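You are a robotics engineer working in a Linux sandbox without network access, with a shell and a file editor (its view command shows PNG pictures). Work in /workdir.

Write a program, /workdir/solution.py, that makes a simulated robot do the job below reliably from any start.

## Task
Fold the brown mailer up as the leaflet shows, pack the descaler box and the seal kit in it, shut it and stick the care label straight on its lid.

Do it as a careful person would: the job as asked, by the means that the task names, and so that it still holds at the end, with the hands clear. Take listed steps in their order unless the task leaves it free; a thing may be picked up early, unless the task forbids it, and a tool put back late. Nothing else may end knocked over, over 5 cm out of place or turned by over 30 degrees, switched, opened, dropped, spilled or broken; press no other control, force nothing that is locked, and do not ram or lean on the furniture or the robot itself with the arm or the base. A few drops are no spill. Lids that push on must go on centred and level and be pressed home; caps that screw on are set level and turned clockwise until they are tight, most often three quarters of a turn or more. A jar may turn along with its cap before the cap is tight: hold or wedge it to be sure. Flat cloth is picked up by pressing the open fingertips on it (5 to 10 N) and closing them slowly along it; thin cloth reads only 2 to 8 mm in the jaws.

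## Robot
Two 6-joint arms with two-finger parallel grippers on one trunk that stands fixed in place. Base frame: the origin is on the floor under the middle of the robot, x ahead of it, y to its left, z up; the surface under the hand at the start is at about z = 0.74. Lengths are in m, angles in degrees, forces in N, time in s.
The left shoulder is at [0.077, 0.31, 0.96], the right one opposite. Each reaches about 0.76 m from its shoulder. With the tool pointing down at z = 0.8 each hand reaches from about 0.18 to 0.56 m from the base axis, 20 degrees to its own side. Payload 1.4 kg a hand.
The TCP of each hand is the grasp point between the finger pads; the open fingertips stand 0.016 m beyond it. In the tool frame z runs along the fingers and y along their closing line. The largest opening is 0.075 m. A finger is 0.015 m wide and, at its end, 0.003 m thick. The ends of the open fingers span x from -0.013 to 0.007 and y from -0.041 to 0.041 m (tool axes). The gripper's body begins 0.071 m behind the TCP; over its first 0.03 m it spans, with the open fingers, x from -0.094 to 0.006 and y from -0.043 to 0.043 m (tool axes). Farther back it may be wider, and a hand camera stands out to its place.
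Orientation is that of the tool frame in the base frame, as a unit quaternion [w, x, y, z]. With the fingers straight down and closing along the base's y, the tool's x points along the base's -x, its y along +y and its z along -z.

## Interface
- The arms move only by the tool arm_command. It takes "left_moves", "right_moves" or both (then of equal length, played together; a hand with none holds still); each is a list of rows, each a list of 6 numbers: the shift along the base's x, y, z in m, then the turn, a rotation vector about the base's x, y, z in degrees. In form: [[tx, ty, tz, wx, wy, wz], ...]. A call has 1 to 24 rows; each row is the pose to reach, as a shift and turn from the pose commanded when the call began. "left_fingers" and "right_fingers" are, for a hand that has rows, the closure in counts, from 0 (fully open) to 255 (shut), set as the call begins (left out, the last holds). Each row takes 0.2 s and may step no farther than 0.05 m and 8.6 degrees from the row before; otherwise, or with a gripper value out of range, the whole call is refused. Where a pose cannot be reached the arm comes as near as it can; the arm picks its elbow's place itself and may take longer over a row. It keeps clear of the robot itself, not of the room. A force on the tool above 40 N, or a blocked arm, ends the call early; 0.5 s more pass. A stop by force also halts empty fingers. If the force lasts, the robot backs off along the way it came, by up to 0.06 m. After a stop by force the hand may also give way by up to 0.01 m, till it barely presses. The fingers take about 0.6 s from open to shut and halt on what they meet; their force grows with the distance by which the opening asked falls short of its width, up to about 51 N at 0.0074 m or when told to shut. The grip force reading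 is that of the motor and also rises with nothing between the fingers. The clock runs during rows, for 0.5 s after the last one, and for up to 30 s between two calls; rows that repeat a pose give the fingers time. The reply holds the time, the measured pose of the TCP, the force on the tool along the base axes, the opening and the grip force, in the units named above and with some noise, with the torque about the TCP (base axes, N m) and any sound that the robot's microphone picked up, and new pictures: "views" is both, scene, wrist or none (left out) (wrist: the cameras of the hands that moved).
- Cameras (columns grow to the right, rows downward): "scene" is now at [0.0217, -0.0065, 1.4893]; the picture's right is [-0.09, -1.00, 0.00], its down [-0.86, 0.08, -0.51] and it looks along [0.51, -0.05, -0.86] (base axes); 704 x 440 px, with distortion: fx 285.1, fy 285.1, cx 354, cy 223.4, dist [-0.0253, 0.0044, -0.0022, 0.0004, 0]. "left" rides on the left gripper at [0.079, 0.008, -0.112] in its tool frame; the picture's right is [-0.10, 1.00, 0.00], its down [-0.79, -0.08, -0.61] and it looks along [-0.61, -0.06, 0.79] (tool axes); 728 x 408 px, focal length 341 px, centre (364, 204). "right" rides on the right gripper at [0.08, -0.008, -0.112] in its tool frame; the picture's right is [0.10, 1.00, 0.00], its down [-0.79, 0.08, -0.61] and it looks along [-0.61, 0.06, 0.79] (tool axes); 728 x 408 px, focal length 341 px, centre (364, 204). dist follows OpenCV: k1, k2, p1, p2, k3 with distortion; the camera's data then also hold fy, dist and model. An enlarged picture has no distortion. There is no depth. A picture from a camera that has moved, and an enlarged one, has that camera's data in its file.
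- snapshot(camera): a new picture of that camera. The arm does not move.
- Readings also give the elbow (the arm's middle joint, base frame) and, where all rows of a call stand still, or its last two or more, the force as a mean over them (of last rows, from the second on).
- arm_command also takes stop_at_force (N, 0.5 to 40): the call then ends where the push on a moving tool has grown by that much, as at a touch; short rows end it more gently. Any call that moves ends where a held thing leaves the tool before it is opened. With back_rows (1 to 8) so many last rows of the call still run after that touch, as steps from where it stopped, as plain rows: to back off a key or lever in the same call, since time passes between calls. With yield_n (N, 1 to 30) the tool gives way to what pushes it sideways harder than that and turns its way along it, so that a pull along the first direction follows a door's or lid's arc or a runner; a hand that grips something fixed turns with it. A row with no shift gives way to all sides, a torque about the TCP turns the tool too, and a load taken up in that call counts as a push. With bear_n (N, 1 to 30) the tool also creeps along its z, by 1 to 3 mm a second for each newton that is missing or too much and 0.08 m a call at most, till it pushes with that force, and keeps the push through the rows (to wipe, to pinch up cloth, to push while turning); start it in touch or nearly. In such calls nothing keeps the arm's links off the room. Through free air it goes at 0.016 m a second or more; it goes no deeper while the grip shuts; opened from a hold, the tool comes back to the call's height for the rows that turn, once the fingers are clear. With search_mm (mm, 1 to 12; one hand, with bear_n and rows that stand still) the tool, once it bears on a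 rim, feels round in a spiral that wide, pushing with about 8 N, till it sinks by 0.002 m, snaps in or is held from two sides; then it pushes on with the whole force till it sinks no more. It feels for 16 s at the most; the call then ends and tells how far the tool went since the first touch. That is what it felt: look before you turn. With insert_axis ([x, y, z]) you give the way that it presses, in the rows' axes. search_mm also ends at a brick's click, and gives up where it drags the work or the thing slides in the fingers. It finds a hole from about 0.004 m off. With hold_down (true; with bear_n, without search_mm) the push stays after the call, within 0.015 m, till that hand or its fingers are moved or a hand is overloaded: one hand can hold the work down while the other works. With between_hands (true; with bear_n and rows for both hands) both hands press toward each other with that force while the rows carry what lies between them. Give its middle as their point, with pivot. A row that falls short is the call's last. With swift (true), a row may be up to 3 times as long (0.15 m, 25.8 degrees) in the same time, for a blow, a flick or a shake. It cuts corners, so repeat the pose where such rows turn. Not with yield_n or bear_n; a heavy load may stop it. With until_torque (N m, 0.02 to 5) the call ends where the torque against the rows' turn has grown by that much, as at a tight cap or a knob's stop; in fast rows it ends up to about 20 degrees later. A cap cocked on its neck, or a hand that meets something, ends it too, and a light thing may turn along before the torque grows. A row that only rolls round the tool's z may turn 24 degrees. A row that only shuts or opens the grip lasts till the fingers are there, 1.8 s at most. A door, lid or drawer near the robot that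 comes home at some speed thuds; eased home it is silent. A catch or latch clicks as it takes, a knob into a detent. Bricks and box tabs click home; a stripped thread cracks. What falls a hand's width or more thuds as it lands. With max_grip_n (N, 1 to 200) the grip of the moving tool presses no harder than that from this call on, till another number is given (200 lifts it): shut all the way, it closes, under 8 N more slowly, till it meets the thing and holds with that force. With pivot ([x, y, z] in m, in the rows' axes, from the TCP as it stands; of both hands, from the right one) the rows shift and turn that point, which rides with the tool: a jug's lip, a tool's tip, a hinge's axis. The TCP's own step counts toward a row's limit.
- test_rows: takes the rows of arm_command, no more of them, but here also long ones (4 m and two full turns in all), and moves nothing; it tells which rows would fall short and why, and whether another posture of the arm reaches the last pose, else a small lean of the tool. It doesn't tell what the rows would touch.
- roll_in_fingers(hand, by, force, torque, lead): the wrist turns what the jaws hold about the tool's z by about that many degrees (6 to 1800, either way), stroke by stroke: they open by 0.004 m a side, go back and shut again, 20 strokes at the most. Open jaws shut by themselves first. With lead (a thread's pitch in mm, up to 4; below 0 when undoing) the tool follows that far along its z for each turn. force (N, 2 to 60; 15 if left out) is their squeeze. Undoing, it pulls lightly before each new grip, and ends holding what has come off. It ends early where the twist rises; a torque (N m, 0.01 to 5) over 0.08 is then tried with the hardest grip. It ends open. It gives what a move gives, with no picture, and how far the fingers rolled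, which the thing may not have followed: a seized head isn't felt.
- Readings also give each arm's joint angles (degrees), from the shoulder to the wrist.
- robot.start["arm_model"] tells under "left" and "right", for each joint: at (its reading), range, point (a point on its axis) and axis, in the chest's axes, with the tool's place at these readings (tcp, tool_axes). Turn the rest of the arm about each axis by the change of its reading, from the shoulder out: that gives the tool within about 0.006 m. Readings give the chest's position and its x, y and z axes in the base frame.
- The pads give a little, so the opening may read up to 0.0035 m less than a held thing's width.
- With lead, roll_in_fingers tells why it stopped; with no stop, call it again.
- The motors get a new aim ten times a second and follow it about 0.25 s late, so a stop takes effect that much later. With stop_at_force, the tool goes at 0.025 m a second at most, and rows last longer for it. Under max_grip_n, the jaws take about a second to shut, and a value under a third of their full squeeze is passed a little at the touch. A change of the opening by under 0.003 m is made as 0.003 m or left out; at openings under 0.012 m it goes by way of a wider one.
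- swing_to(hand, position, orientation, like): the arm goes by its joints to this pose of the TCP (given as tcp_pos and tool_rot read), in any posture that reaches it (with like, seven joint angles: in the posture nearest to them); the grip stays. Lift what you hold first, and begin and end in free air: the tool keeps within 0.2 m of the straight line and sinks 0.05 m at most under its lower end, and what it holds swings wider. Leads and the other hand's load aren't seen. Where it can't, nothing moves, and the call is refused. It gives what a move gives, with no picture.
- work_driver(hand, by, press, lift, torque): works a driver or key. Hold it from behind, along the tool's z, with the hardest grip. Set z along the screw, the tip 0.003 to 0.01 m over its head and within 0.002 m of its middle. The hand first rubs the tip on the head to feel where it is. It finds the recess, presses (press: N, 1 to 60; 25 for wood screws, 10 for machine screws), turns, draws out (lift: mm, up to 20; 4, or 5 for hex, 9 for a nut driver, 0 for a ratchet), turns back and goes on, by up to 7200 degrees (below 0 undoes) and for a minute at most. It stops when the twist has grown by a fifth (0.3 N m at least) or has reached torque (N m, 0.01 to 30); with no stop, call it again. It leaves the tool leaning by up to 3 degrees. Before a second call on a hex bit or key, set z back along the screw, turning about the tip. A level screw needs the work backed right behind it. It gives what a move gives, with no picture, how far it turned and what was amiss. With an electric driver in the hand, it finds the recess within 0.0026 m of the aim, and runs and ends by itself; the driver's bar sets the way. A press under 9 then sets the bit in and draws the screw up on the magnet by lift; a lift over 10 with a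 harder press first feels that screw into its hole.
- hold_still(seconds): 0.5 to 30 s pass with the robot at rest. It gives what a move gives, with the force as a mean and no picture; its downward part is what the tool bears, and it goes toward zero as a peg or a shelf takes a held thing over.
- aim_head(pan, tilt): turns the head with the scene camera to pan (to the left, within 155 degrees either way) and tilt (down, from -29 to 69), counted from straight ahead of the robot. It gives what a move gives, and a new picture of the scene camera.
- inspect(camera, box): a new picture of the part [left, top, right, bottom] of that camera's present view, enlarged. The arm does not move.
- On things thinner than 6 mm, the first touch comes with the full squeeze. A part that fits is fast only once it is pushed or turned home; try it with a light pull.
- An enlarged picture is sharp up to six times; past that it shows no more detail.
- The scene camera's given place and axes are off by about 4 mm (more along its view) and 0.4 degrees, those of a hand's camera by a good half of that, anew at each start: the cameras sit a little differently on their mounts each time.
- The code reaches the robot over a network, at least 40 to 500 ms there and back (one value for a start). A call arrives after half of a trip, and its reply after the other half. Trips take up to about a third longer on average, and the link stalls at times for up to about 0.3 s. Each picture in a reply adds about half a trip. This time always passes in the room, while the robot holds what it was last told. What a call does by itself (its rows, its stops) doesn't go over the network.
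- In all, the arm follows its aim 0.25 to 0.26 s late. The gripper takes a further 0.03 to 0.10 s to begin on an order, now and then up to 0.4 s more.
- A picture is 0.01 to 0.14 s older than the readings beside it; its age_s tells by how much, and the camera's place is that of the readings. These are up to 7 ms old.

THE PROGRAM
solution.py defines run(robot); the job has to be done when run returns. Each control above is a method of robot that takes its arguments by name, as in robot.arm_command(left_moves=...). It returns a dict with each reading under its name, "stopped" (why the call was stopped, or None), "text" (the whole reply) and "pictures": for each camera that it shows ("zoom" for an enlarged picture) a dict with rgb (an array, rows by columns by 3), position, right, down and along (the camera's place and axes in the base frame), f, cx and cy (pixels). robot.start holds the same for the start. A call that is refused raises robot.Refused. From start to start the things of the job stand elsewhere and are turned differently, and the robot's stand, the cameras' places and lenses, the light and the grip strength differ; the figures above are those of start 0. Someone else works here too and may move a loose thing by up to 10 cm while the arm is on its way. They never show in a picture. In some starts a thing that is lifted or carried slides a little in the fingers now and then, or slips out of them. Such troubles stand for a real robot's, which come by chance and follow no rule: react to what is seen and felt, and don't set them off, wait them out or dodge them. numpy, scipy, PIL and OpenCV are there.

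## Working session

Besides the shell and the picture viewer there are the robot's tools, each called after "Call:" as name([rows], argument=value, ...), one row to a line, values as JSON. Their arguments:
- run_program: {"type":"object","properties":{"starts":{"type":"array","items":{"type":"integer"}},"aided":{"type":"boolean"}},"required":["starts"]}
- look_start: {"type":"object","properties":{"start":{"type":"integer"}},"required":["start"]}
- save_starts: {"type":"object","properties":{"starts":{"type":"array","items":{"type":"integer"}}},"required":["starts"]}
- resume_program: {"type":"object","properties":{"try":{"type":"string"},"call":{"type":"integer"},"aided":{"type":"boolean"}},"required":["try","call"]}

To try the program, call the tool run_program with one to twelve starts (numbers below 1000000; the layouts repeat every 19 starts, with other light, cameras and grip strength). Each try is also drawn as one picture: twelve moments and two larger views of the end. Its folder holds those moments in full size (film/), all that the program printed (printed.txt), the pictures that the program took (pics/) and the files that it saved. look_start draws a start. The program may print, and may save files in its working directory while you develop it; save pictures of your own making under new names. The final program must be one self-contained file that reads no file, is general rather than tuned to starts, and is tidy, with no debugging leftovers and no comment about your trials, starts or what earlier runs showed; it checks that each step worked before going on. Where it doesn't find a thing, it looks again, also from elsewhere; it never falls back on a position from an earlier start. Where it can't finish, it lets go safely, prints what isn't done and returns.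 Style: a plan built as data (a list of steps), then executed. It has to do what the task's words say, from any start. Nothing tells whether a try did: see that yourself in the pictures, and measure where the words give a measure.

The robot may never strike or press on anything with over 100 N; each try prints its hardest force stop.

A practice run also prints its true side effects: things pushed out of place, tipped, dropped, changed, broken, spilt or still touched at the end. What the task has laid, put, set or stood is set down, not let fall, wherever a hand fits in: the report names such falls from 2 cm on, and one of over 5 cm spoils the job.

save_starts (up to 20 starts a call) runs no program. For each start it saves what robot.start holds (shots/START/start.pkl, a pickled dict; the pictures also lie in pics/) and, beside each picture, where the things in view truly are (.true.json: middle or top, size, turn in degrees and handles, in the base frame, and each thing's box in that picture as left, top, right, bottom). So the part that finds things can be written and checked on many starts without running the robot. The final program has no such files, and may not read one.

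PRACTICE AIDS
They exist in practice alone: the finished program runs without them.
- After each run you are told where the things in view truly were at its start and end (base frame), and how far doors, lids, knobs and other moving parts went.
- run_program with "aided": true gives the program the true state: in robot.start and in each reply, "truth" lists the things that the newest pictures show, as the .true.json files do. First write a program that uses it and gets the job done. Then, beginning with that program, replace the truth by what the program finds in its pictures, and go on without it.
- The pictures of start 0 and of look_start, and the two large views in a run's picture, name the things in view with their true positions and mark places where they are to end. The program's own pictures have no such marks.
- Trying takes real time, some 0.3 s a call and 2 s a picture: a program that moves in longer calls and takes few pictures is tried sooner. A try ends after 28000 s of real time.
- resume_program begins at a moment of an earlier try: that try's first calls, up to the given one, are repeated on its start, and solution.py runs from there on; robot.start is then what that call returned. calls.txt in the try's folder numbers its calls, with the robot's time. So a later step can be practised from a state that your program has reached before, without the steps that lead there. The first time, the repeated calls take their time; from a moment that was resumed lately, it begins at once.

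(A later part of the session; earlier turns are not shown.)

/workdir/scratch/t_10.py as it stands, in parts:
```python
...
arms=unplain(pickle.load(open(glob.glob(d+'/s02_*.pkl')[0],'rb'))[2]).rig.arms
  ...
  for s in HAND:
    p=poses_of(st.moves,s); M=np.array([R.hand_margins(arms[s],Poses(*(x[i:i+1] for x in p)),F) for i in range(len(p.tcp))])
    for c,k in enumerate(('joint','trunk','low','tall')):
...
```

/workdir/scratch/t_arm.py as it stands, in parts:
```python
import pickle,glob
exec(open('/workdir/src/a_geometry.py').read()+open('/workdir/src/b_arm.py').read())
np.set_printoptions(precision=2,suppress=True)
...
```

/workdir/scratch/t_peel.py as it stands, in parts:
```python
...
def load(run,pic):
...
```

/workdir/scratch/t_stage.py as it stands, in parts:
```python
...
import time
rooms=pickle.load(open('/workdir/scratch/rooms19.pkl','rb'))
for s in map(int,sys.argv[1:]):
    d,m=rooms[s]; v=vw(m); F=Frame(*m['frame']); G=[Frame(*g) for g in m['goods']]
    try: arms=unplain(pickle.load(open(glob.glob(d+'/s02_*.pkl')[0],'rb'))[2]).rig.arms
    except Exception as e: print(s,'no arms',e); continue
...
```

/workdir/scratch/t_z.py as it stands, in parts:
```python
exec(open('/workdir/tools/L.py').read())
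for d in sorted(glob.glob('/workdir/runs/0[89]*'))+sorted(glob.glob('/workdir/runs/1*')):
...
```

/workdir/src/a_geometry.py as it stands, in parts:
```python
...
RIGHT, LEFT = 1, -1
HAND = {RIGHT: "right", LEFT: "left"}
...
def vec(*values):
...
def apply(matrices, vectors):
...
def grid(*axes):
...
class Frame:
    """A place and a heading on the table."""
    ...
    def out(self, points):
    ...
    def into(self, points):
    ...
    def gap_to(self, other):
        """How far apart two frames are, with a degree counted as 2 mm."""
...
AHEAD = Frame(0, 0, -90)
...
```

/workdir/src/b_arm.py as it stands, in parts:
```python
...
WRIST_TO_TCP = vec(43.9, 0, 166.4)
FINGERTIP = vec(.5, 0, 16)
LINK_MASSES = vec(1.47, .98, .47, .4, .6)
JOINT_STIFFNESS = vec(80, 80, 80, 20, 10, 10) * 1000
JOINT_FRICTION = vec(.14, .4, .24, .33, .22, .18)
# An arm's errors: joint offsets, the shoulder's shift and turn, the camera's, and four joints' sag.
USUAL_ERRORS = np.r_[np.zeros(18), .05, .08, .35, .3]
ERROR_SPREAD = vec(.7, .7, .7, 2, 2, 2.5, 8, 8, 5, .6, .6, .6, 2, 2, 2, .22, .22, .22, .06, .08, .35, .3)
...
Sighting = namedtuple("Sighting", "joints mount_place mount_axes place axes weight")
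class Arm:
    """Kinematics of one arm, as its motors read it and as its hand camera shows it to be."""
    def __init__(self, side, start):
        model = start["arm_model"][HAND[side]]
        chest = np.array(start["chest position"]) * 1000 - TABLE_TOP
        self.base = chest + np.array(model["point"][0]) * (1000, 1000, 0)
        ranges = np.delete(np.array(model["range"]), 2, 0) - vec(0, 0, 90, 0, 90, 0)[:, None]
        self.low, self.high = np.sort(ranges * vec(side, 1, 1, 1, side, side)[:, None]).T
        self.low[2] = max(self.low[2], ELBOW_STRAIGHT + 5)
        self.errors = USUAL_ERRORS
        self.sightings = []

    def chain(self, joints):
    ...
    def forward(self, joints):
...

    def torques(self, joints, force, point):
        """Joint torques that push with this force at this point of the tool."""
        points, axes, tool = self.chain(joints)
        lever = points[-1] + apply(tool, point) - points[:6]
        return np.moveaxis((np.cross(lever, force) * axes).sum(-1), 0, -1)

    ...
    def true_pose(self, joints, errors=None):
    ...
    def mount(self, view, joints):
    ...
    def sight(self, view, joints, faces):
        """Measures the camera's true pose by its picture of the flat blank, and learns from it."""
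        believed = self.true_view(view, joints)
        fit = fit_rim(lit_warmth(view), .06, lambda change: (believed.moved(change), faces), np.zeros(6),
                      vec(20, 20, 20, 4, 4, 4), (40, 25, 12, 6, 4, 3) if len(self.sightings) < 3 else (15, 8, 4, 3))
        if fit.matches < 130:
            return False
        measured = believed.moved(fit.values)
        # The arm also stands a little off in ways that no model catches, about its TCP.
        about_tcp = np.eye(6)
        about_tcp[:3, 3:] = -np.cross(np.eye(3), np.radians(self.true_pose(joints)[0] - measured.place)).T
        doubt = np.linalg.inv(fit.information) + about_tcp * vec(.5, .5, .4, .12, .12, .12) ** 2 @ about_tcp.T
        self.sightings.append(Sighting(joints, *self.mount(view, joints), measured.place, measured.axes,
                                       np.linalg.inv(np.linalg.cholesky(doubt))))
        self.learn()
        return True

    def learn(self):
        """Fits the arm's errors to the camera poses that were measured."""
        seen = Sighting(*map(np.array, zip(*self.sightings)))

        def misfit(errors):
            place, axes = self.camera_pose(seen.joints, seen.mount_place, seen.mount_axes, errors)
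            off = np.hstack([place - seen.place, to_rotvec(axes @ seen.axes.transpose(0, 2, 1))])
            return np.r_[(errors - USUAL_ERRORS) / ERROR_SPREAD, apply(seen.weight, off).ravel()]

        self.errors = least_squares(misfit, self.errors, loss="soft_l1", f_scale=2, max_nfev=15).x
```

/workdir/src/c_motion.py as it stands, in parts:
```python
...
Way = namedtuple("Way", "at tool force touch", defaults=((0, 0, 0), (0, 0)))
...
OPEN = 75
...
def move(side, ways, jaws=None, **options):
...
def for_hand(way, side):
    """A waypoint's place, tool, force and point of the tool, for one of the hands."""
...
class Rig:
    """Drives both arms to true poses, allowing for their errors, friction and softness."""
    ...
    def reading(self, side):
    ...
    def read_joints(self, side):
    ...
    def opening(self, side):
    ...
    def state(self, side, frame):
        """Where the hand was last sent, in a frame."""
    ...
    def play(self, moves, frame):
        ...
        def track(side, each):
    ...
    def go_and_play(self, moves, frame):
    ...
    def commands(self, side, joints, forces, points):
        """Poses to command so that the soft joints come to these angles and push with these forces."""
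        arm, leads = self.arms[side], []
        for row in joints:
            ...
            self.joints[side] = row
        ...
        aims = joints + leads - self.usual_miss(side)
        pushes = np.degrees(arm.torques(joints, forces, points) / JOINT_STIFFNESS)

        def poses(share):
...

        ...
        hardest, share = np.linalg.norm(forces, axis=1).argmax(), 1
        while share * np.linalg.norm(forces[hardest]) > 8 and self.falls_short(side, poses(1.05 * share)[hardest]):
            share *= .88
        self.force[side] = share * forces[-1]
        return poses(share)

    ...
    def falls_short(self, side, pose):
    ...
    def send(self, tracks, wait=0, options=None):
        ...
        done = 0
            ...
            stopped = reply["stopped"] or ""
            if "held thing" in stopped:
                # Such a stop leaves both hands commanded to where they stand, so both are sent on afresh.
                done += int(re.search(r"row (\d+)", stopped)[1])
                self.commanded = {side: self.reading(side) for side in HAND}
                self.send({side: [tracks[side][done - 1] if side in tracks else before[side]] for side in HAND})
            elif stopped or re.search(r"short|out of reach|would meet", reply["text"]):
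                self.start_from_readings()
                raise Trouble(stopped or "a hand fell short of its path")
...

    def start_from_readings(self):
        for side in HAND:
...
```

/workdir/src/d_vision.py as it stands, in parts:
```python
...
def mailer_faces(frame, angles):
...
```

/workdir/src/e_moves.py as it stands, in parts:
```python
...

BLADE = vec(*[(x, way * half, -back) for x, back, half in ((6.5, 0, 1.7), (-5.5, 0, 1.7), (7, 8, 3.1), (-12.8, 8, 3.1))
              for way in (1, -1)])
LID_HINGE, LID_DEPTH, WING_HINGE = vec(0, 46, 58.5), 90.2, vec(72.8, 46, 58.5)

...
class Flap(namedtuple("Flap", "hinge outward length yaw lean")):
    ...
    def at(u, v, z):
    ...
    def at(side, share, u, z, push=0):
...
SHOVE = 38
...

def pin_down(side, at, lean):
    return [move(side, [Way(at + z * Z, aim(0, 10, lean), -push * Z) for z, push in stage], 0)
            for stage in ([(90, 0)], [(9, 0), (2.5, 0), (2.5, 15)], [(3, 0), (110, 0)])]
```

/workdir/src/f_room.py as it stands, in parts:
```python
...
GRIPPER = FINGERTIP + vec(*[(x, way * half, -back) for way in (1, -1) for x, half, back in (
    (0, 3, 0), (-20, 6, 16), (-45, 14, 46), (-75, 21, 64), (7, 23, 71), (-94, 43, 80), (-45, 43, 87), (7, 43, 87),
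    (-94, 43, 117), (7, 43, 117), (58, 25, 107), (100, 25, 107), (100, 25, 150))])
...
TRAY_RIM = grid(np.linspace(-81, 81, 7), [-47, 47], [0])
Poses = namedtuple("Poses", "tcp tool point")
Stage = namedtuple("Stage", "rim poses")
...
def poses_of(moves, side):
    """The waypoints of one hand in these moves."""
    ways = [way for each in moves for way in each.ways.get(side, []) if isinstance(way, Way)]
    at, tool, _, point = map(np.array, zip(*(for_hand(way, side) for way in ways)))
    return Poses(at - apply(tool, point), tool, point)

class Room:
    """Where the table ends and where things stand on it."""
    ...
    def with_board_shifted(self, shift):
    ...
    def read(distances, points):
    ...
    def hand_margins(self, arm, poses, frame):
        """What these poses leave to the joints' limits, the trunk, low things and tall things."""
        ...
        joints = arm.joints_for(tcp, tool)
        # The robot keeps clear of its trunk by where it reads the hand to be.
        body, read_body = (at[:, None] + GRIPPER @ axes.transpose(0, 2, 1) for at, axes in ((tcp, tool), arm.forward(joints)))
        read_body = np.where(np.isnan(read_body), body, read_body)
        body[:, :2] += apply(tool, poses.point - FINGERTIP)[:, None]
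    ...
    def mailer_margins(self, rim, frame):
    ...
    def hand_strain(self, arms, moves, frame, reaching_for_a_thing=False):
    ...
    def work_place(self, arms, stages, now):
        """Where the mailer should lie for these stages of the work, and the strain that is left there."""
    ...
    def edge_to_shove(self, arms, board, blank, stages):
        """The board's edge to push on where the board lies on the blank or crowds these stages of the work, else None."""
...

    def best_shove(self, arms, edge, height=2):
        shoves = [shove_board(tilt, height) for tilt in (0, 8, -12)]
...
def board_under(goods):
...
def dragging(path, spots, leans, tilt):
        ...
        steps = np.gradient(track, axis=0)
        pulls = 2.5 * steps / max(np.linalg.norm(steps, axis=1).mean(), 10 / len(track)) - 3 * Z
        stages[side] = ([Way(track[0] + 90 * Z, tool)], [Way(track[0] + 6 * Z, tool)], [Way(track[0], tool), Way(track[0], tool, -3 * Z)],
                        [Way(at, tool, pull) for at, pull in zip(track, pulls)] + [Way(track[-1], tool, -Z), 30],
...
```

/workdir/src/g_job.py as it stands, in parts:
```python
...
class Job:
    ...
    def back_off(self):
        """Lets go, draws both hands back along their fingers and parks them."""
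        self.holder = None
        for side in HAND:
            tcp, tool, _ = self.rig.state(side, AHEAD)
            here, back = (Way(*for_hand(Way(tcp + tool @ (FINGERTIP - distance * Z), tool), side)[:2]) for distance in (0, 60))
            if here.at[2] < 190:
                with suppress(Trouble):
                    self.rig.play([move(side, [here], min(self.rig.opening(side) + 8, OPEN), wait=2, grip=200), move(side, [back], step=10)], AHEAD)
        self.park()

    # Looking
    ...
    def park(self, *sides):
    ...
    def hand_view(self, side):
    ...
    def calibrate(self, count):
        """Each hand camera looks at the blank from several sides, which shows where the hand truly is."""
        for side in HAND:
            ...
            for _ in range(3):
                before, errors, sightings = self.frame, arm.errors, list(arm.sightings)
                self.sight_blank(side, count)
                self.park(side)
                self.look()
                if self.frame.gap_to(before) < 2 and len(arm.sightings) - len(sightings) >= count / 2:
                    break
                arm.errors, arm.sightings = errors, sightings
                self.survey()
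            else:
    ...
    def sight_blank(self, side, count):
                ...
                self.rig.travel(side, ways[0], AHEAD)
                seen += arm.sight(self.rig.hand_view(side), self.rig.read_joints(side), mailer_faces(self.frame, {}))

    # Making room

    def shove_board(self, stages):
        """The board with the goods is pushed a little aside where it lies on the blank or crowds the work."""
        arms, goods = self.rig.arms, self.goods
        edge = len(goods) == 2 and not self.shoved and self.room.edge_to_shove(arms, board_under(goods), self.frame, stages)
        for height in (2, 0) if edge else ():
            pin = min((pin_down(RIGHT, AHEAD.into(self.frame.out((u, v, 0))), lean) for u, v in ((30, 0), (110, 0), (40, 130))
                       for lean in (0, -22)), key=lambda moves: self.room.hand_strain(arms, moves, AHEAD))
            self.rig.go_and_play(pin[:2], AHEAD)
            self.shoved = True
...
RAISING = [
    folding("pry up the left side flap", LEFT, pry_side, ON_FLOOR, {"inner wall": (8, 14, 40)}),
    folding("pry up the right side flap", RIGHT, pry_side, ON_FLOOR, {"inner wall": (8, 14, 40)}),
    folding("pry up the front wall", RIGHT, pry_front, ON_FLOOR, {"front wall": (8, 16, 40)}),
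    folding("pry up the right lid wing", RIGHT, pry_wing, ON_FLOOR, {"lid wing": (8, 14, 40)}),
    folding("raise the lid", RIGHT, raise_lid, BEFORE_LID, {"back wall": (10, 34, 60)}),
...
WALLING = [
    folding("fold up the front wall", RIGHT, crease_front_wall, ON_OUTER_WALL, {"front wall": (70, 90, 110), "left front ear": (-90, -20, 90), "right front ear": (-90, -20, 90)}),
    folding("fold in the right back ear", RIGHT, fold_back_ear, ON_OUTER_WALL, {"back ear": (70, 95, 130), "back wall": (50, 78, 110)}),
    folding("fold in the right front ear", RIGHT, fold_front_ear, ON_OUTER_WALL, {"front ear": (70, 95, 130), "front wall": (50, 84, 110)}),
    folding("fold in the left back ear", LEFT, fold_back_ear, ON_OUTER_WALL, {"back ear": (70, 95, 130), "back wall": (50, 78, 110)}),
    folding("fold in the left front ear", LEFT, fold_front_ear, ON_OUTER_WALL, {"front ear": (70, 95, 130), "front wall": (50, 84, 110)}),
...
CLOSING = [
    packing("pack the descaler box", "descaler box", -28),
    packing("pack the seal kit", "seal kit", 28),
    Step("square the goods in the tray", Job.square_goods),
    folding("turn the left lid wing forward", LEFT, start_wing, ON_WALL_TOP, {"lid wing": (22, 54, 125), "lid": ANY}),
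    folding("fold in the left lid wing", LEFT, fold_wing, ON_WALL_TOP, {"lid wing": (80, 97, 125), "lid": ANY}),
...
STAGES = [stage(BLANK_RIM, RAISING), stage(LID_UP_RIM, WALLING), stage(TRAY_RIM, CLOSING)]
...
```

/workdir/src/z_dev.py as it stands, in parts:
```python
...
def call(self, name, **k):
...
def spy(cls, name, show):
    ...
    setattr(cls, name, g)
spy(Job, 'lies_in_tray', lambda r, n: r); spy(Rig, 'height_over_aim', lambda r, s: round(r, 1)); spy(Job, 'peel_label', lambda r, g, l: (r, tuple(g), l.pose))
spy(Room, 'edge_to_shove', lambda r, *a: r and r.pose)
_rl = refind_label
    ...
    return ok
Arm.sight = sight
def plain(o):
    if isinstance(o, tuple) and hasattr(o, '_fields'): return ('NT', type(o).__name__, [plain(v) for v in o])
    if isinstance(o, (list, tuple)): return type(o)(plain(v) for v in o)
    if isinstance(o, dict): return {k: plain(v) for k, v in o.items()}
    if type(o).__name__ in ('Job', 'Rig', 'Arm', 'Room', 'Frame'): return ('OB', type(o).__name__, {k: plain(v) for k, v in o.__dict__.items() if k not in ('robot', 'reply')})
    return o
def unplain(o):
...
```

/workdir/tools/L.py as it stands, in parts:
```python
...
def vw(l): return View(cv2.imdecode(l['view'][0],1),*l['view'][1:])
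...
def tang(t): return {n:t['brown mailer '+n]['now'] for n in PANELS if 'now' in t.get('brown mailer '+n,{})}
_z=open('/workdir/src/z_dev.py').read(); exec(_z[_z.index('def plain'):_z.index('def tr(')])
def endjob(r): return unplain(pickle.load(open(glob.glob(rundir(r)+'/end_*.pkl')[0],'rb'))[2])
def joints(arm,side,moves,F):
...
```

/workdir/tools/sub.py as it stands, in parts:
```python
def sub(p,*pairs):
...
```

```bash
cd /workdir; python3 - <<'E'
exec(open('tools/sub.py').read())
sub('c_motion.py',
("""        while share * np.linalg.norm(forces[hardest]) > 8 and self.falls_short(side, poses(1.05 * share)[hardest]):
            share *= .88
""","""        push = np.linalg.norm(forces[hardest])
        while push > 8 and share * push > 2 and self.falls_short(side, poses(1.05 * share)[hardest]):
            share -= 2 / push
"""),
("""            if "held thing" in stopped:
                # Such a stop leaves both hands commanded to where they stand, so both are sent on afresh.
                done += int(re.search(r"row (\\d+)", stopped)[1])
                self.commanded = {side: self.reading(side) for side in HAND}
                self.send({side: [tracks[side][done - 1] if side in tracks else before[side]] for side in HAND})
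            elif stopped or re.search(r"short|out of reach|would meet", reply["text"]):
""","""            if "held thing" in stopped or any(f"{HAND[side]} hand" in stopped for side in HAND if side not in tracks):
                # Card that leaves the jaws or jolts the holding hand stops both where they stand, so both are sent on afresh.
                done += int(re.search(r"row (\\d+)", stopped)[1])
                self.commanded = {side: self.reading(side) for side in HAND}
                self.send({side: [tracks[side][done - 1] if side in tracks else before[side]] for side in HAND}, 2, options)
            elif stopped or re.search(r"short|out of reach|would meet", reply["text"]):
"""),
("""        for side in HAND:
            self.commanded[side], self.joints[side] = self.reading(side), self.read_joints(side)
            self.drift[side], self.force[side] = np.zeros(6), np.zeros(3)
""","""        \"\"\"After a movement has gone wrong, each hand is sent to where it stands.\"\"\"
        for side, hand in HAND.items():
            stands, self.joints[side] = self.reading(side), self.read_joints(side)
            self.drift[side], self.force[side] = np.zeros(6), np.zeros(3)
            if not stopped:
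                self.call("swing_to", hand=hand, position=self.reply[f"{hand}_tcp_pos"], orientation=self.reply[f"{hand}_tool_rot"],
                          like=self.reply[f"{hand}_joint angles"])
            self.commanded[side] = stands
"""),("def start_from_readings(self):","def start_from_readings(self, stopped):"),("self.start_from_readings()","self.start_from_readings(stopped)"))
sub('b_arm.py',
("        self.sightings = []\n","        self.sightings, self.touches = [], []\n"),
("""    def learn(self):
        \"\"\"Fits the arm's errors to the camera poses that were measured.\"\"\"""","""    def touch(self, joints):
        \"\"\"Learns from the closed fingers resting on the flat blank.\"\"\"
        self.touches = self.touches + [joints]
        self.learn()

    def learn(self):
        \"\"\"Fits the arm's errors to the camera poses that were measured and to the touches.\"\"\""""),
("""            return np.r_[(errors - USUAL_ERRORS) / ERROR_SPREAD, apply(seen.weight, off).ravel()]""",
"""            heights = vec(*((tcp + (FINGERTIP + BLADE) @ tool.T)[:, 2].min() for tcp, tool in
                            (self.true_pose(joints, errors) for joints in self.touches)))
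            return np.r_[(errors - USUAL_ERRORS) / ERROR_SPREAD, apply(seen.weight, off).ravel(), (heights - PRESSED_CARD) / .4]"""),
("FINGERTIP = vec(.5, 0, 16)\n","""FINGERTIP = vec(.5, 0, 16)
BLADE = vec(*[(x, way * half, -back) for x, back, half in ((6.5, 0, 1.7), (-5.5, 0, 1.7), (7, 8, 3.1), (-12.8, 8, 3.1))
              for way in (1, -1)])
PRESSED_CARD = 1
"""))
sub('e_moves.py',("""BLADE = vec(*[(x, way * half, -back) for x, back, half in ((6.5, 0, 1.7), (-5.5, 0, 1.7), (7, 8, 3.1), (-12.8, 8, 3.1))
              for way in (1, -1)])
""",""),
("""def pin_down(side, at, lean):""","""def pin_down(side, at, lean, force):"""),("(2.5, 0), (2.5, 15)]","(2.5, 0), (2.5, force)]"))
sub('f_room.py',
('Poses = namedtuple("Poses", "tcp tool point")','Poses = namedtuple("Poses", "tcp tool force point")'),
("""    at, tool, _, point = map(np.array, zip(*(for_hand(way, side) for way in ways)))
    return Poses(at - apply(tool, point), tool, point)""","""    at, tool, force, point = map(np.array, zip(*(for_hand(way, side) for way in ways)))
    return Poses(at - apply(tool, point), tool, force, point)"""),
("""        # The robot keeps clear of its trunk by where it reads the hand to be.
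        body, read_body = (at[:, None] + GRIPPER @ axes.transpose(0, 2, 1) for at, axes in ((tcp, tool), arm.forward(joints)))
""","""        # The robot keeps clear of its trunk by where the hand is sent to; half of each push should fit in.
        sent = arm.forward(joints + arm.give(joints, poses.force @ frame.axes.T / 2, poses.point))
        body, read_body = (at[:, None] + GRIPPER @ axes.transpose(0, 2, 1) for at, axes in ((tcp, tool), sent))
"""),
("pulls = 2.5 * steps / max(np.linalg.norm(steps, axis=1).mean(), 10 / len(track)) - 3 * Z","pulls = 3 * steps / max(np.linalg.norm(steps, axis=1).mean(), 10 / len(track)) - 4 * Z"),
("Way(track[0], tool, -3 * Z)","Way(track[0], tool, -4 * Z)"))
sub('b_arm.py',('''    def torques(self, joints, force, point):
        """Joint torques that push with this force at this point of the tool."""''','''    def give(self, joints, force, point):
        """How far the soft joints give when they push with this force at this point of the tool."""'''),
("return np.moveaxis((np.cross(lever, force) * axes).sum(-1), 0, -1)","return np.degrees(np.moveaxis((np.cross(lever, force) * axes).sum(-1), 0, -1) / JOINT_STIFFNESS)"))
sub('c_motion.py',("pushes = np.degrees(arm.torques(joints, forces, points) / JOINT_STIFFNESS)","pushes = arm.give(joints, forces, points)"))
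sub('g_job.py',
("""            pin = min((pin_down(RIGHT, AHEAD.into(self.frame.out((u, v, 0))), lean) for u, v in ((30, 0), (110, 0), (40, 130))
                       for lean in (0, -22)), key=lambda moves: self.room.hand_strain(arms, moves, AHEAD))
""","""            pin = self.room.best_pin(arms, RIGHT, self.frame, 15)
"""),
("""                before, errors, sightings = self.frame, arm.errors, list(arm.sightings)
                self.sight_blank(side, count)
""","""                before, learnt = self.frame, (arm.errors, arm.sightings, arm.touches)
                seen = self.sight_blank(side, count)
                if seen >= count / 2:
                    self.touch_blank(side)
"""),
("""                if self.frame.gap_to(before) < 2 and len(arm.sightings) - len(sightings) >= count / 2:
                    break
                arm.errors, arm.sightings = errors, sightings
""","""                if self.frame.gap_to(before) < 2 and seen >= count / 2:
                    break
                arm.errors, arm.sightings, arm.touches = learnt
"""),
("""                seen += arm.sight(self.rig.hand_view(side), self.rig.read_joints(side), mailer_faces(self.frame, {}))
""","""                seen += arm.sight(self.rig.hand_view(side), self.rig.read_joints(side), mailer_faces(self.frame, {}))
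        return seen

    def touch_blank(self, side):
        pin = self.room.best_pin(self.rig.arms, side, self.frame, 7)
        self.rig.go_and_play(pin[:2], AHEAD)
        self.rig.arms[side].touch(self.rig.read_joints(side))
        self.rig.play(pin[2:], AHEAD)
"""),
("Each hand camera looks at the blank from several sides, which shows where the hand truly is.","Each hand looks at the blank from several sides and touches it, which shows where the hand truly is."),
('''        """Lets go, draws both hands back along their fingers and parks them."""
        self.holder = None
        for side in HAND:
            tcp, tool, _ = self.rig.state(side, AHEAD)
            here, back = (Way(*for_hand(Way(tcp + tool @ (FINGERTIP - distance * Z), tool), side)[:2]) for distance in (0, 60))
            if here.at[2] < 190:
                with suppress(Trouble):
                    self.rig.play([move(side, [here], min(self.rig.opening(side) + 8, OPEN), wait=2, grip=200), move(side, [back], step=10)], AHEAD)
        self.park()
''','''        """The working hands let go and draw back along their fingers, then a holding hand rises, and both are parked."""
        for side in HAND:
            tcp, tool, _ = self.rig.state(side, AHEAD)
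            here, back = (Way(*for_hand(Way(tcp + tool @ (FINGERTIP - distance * Z), tool), side)[:2]) for distance in (0, 60))
            if here.at[2] < 190 and not (self.holder and self.holder.side == side):
                with suppress(Trouble):
                    self.rig.play([move(side, [here], min(self.rig.opening(side) + 22, OPEN), wait=2, grip=200)], AHEAD)
                    self.rig.play([move(side, [back], step=10)], AHEAD)
        self.holder = None
        self.park()
'''))
sub('b_arm.py',("""        self.sightings.append(Sighting(joints, *self.mount(view, joints), measured.place, measured.axes,
                                       np.linalg.inv(np.linalg.cholesky(doubt))))""","""        self.sightings += (Sighting(joints, *self.mount(view, joints), measured.place, measured.axes,
                                    np.linalg.inv(np.linalg.cholesky(doubt))),)"""),
("self.sightings, self.touches = [], []","self.sightings = self.touches = ()"),("self.touches = self.touches + [joints]","self.touches += (joints,)"))
sub('f_room.py',("""    def best_shove(self""","""    def best_pin(self, arms, side, blank, force):
        \"\"\"The way of pressing on the flat blank that leaves a hand the most room; in the frame AHEAD.\"\"\"
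        spots = [spot for spot in blank.out(grid([-110, -35, 35, 110], [0], [0]).tolist() + [(0, 140, 0)]) if self.read(self.to_edge, spot[None]) > 20]
        pins = [pin_down(side, AHEAD.into(spot) * (side, 1, 1), lean, force) for spot in spots for lean in (0, -22)]
        return min(pins, key=lambda moves: self.hand_strain(arms, moves, AHEAD))

    def best_shove(self"""))
sub('z_dev.py',("Arm.sight = sight\n","""Arm.sight = sight
_touch = Arm.touch
def touch(self, joints):
    low = lambda: (lambda p: (p[0] + (FINGERTIP + BLADE) @ p[1].T)[:, 2].min())(self.true_pose(joints)); a = low(); _touch(self, joints); print(f' touch {a:.1f}>{low():.1f}', end='')
Arm.touch = touch
"""),("spy(Rig, 'height_over_aim', lambda r, s: round(r, 1)); ",""),("spy(Room, 'edge_to_shove'","""_hoa = Rig.height_over_aim
def hoa(self, side):
    r = _hoa(self, side)
    if self.state(side, AHEAD)[0][2] > 40: print(f' h{r:.1f}', end='')
    return r
Rig.height_over_aim = hoa
spy(Room, 'edge_to_shove'"""))
E
sed -i 's/Poses(\*(x\[i:i+1\] for x in p))/Poses(*(x[i:i+1] for x in p))/' scratch/t_10.py; python3 scratch/t_stage.py 0 10 11 4 8
```

```text
0 shove [465.7 170.1 -73. ] 0.0 4s | [371. -53. -98.] min 15@0 0.4 | [399. -46. -94.] min 8@6 0.8 | stay min 21@6 0.1 nudge [42, 49] 11s
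10 shove [406.8 162.8 -64.5] 0.0 5s | [365. -37. -95.] min 1@0 2.1 | [377. -52. -91.] min 5@6 1.0 | [381. -19. -91.] min 17@6 0.2 nudge [35, 37] 11s
11 shove [381.  284.4 -87.1] 0.0 0s | [ 333.   38. -108.] min -2@4 2.6 | [381.  73. -91.] min 15@10 0.5 | [373.  50. -97.] min 17@6 0.2 nudge [32, 24] 7s
4 shove [ 391.5  160.3 -109.4] 0.0 0s | [368. -49. -96.] min 16@2 0.3 | stay min 9@4 0.6 | stay min 16@2 0.2 nudge [30, 24] 9s
8 shove None None 2s | [407. -32. -91.] min 23@3 0.1 | stay min 25@7 0.1 | stay min 19@6 0.2 nudge [61, 59] 9s
```

```bash
cd /workdir; cat > scratch/t_10.py <<'E'
# t_10.py layout stage : tight poses
exec(open('/workdir/tools/L.py').read())
d,m=pickle.load(open('/workdir/scratch/rooms19.pkl','rb'))[int(sys.argv[1])]; F=Frame(*m['frame']); G=[Frame(*g) for g in m['goods']]; k=int(sys.argv[2])
arms=unplain(pickle.load(open(glob.glob(d+'/s02_*.pkl')[0],'rb'))[2]).rig.arms
R=Room(vw(m),m['table'],mailer_faces(F,{}),G,Frame(*m['label'])); e=R.edge_to_shove(arms,board_under(G),F,STAGES[1:2]); R=R.with_board_shifted(-SHOVE*e.axes@X) if e else R
F,l=R.work_place(arms,STAGES[k:],F); print(e and e.pose,F.pose,l,R.mailer_margins(STAGES[k].rim,F))
for st in (RAISING,WALLING,CLOSING)[k]:
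  for s in HAND:
    if not any(s in x.ways for x in st.moves): continue
    p=poses_of(st.moves,s); M=np.array([R.hand_margins(arms[s],Poses(*(x[i:i+1] for x in p)),F) for i in range(len(p.tcp))])
    for c,q in enumerate(('joint','trunk','low','tall')):
        if M[:,c].min()<9: print(st.task,HAND[s][0],q,{i:int(v) for i,v in enumerate(M[:,c]) if v<9})
E
python3 scratch/t_10.py 11 0; python3 scratch/t_10.py 10 0; grep goal runs/092_start11/printed.txt | cut -c1-200
```

```text
[381.  284.4 -87.1] [ 333.   38. -108.] 5.337841071266592 [ 7.1 61.9 28.8]
pry up the right side flap r trunk {2: 7, 3: 2, 4: -2, 5: 0, 6: 0, 7: 1, 8: 4, 9: 4, 10: 1, 11: -2, 12: 0, 13: 0, 14: 1, 15: 3, 16: 5, 17: 7, 26: 7, 27: 4, 28: -1, 29: 0, 30: 0, 31: 1, 32: 3, 33: 5, 34: 7, 49: 7}
pry up the front wall r trunk {50: 8}
raise the lid l trunk {7: 7}
fold up the back wall r trunk {14: 4, 15: 0}
[406.8 162.8 -64.5] [365. -37. -95.] 3.084260074642865 [  0.6 128.2  67.2]
pry up the left side flap l low {1: 4, 2: 5, 3: 8, 4: 8, 27: 8, 49: 4}
[4] slide the blank to where both hands reach it  goal [333.  55. -98.] [-0. 92. 33.] [68. 17. 50. 22.] [ 74.   5.  42. 107.] 3.85 now 21.56
  goal [331.3  54.6 -98.8] [ 1. 90. 31.] [72. 13. 50. 21.] [ 74.   5.  43. 108.] 3.84 now 3.89
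[14] make room for folding the walls  goal [390.9  64.4 -93.3] [ 42. 156.  94.] [53.  8. 32.  6.] [17. 43. 23.  9.] 1.67 now 11.33
  goal [389.7  66.4 -92.4] [ 41. 156.  94.] [56.  8. 32.  6.] [23. 42. 20.  9.] 1.68 now 1.68
[23] make room for packing and shutting  goal [375.  50. -97.] [142. 136.  76.] [26. 37. 41. 17.] [35. 33. 41. 83.] 0.21 now 1.01
  goal [371.  50. -96.] [147. 133.  73.] [27. 36. 41. 17.] [39. 30. 41. 90.] 0.21 now 0.22
```

```bash
cd /workdir; ls; wc -l src/*.py; cat mk.sh
```

```text
__pycache__
b.sh
exp
last.sh
lib
mk.sh
pics
runs
scratch
shots
solution.py
src
start0
tools
   222 src/a_geometry.py
   158 src/b_arm.py
   221 src/c_motion.py
   309 src/d_vision.py
   465 src/e_moves.py
   230 src/f_room.py
   492 src/g_job.py
   128 src/z_dev.py
  2225 total
#!/bin/bash
# mk.sh [resume.pkl] [from] [until] [experiment.py]  -> development solution.py
cd /workdir; cat src/[a-y]_*.py src/z_dev.py > solution.py
python3 - "$1" "$2" "$3" >> solution.py <<'P'
import sys; print(f"RESUME, FROM, UNTIL, PAD = {sys.argv[1]!r}, {sys.argv[2]!r}, {sys.argv[3]!r}, {__import__("os").environ.get("PAD", 0)}")
P
[ -n "$4" ] && cat "$4" >> solution.py
python3 -c "exec(open('/workdir/solution.py').read())"
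```

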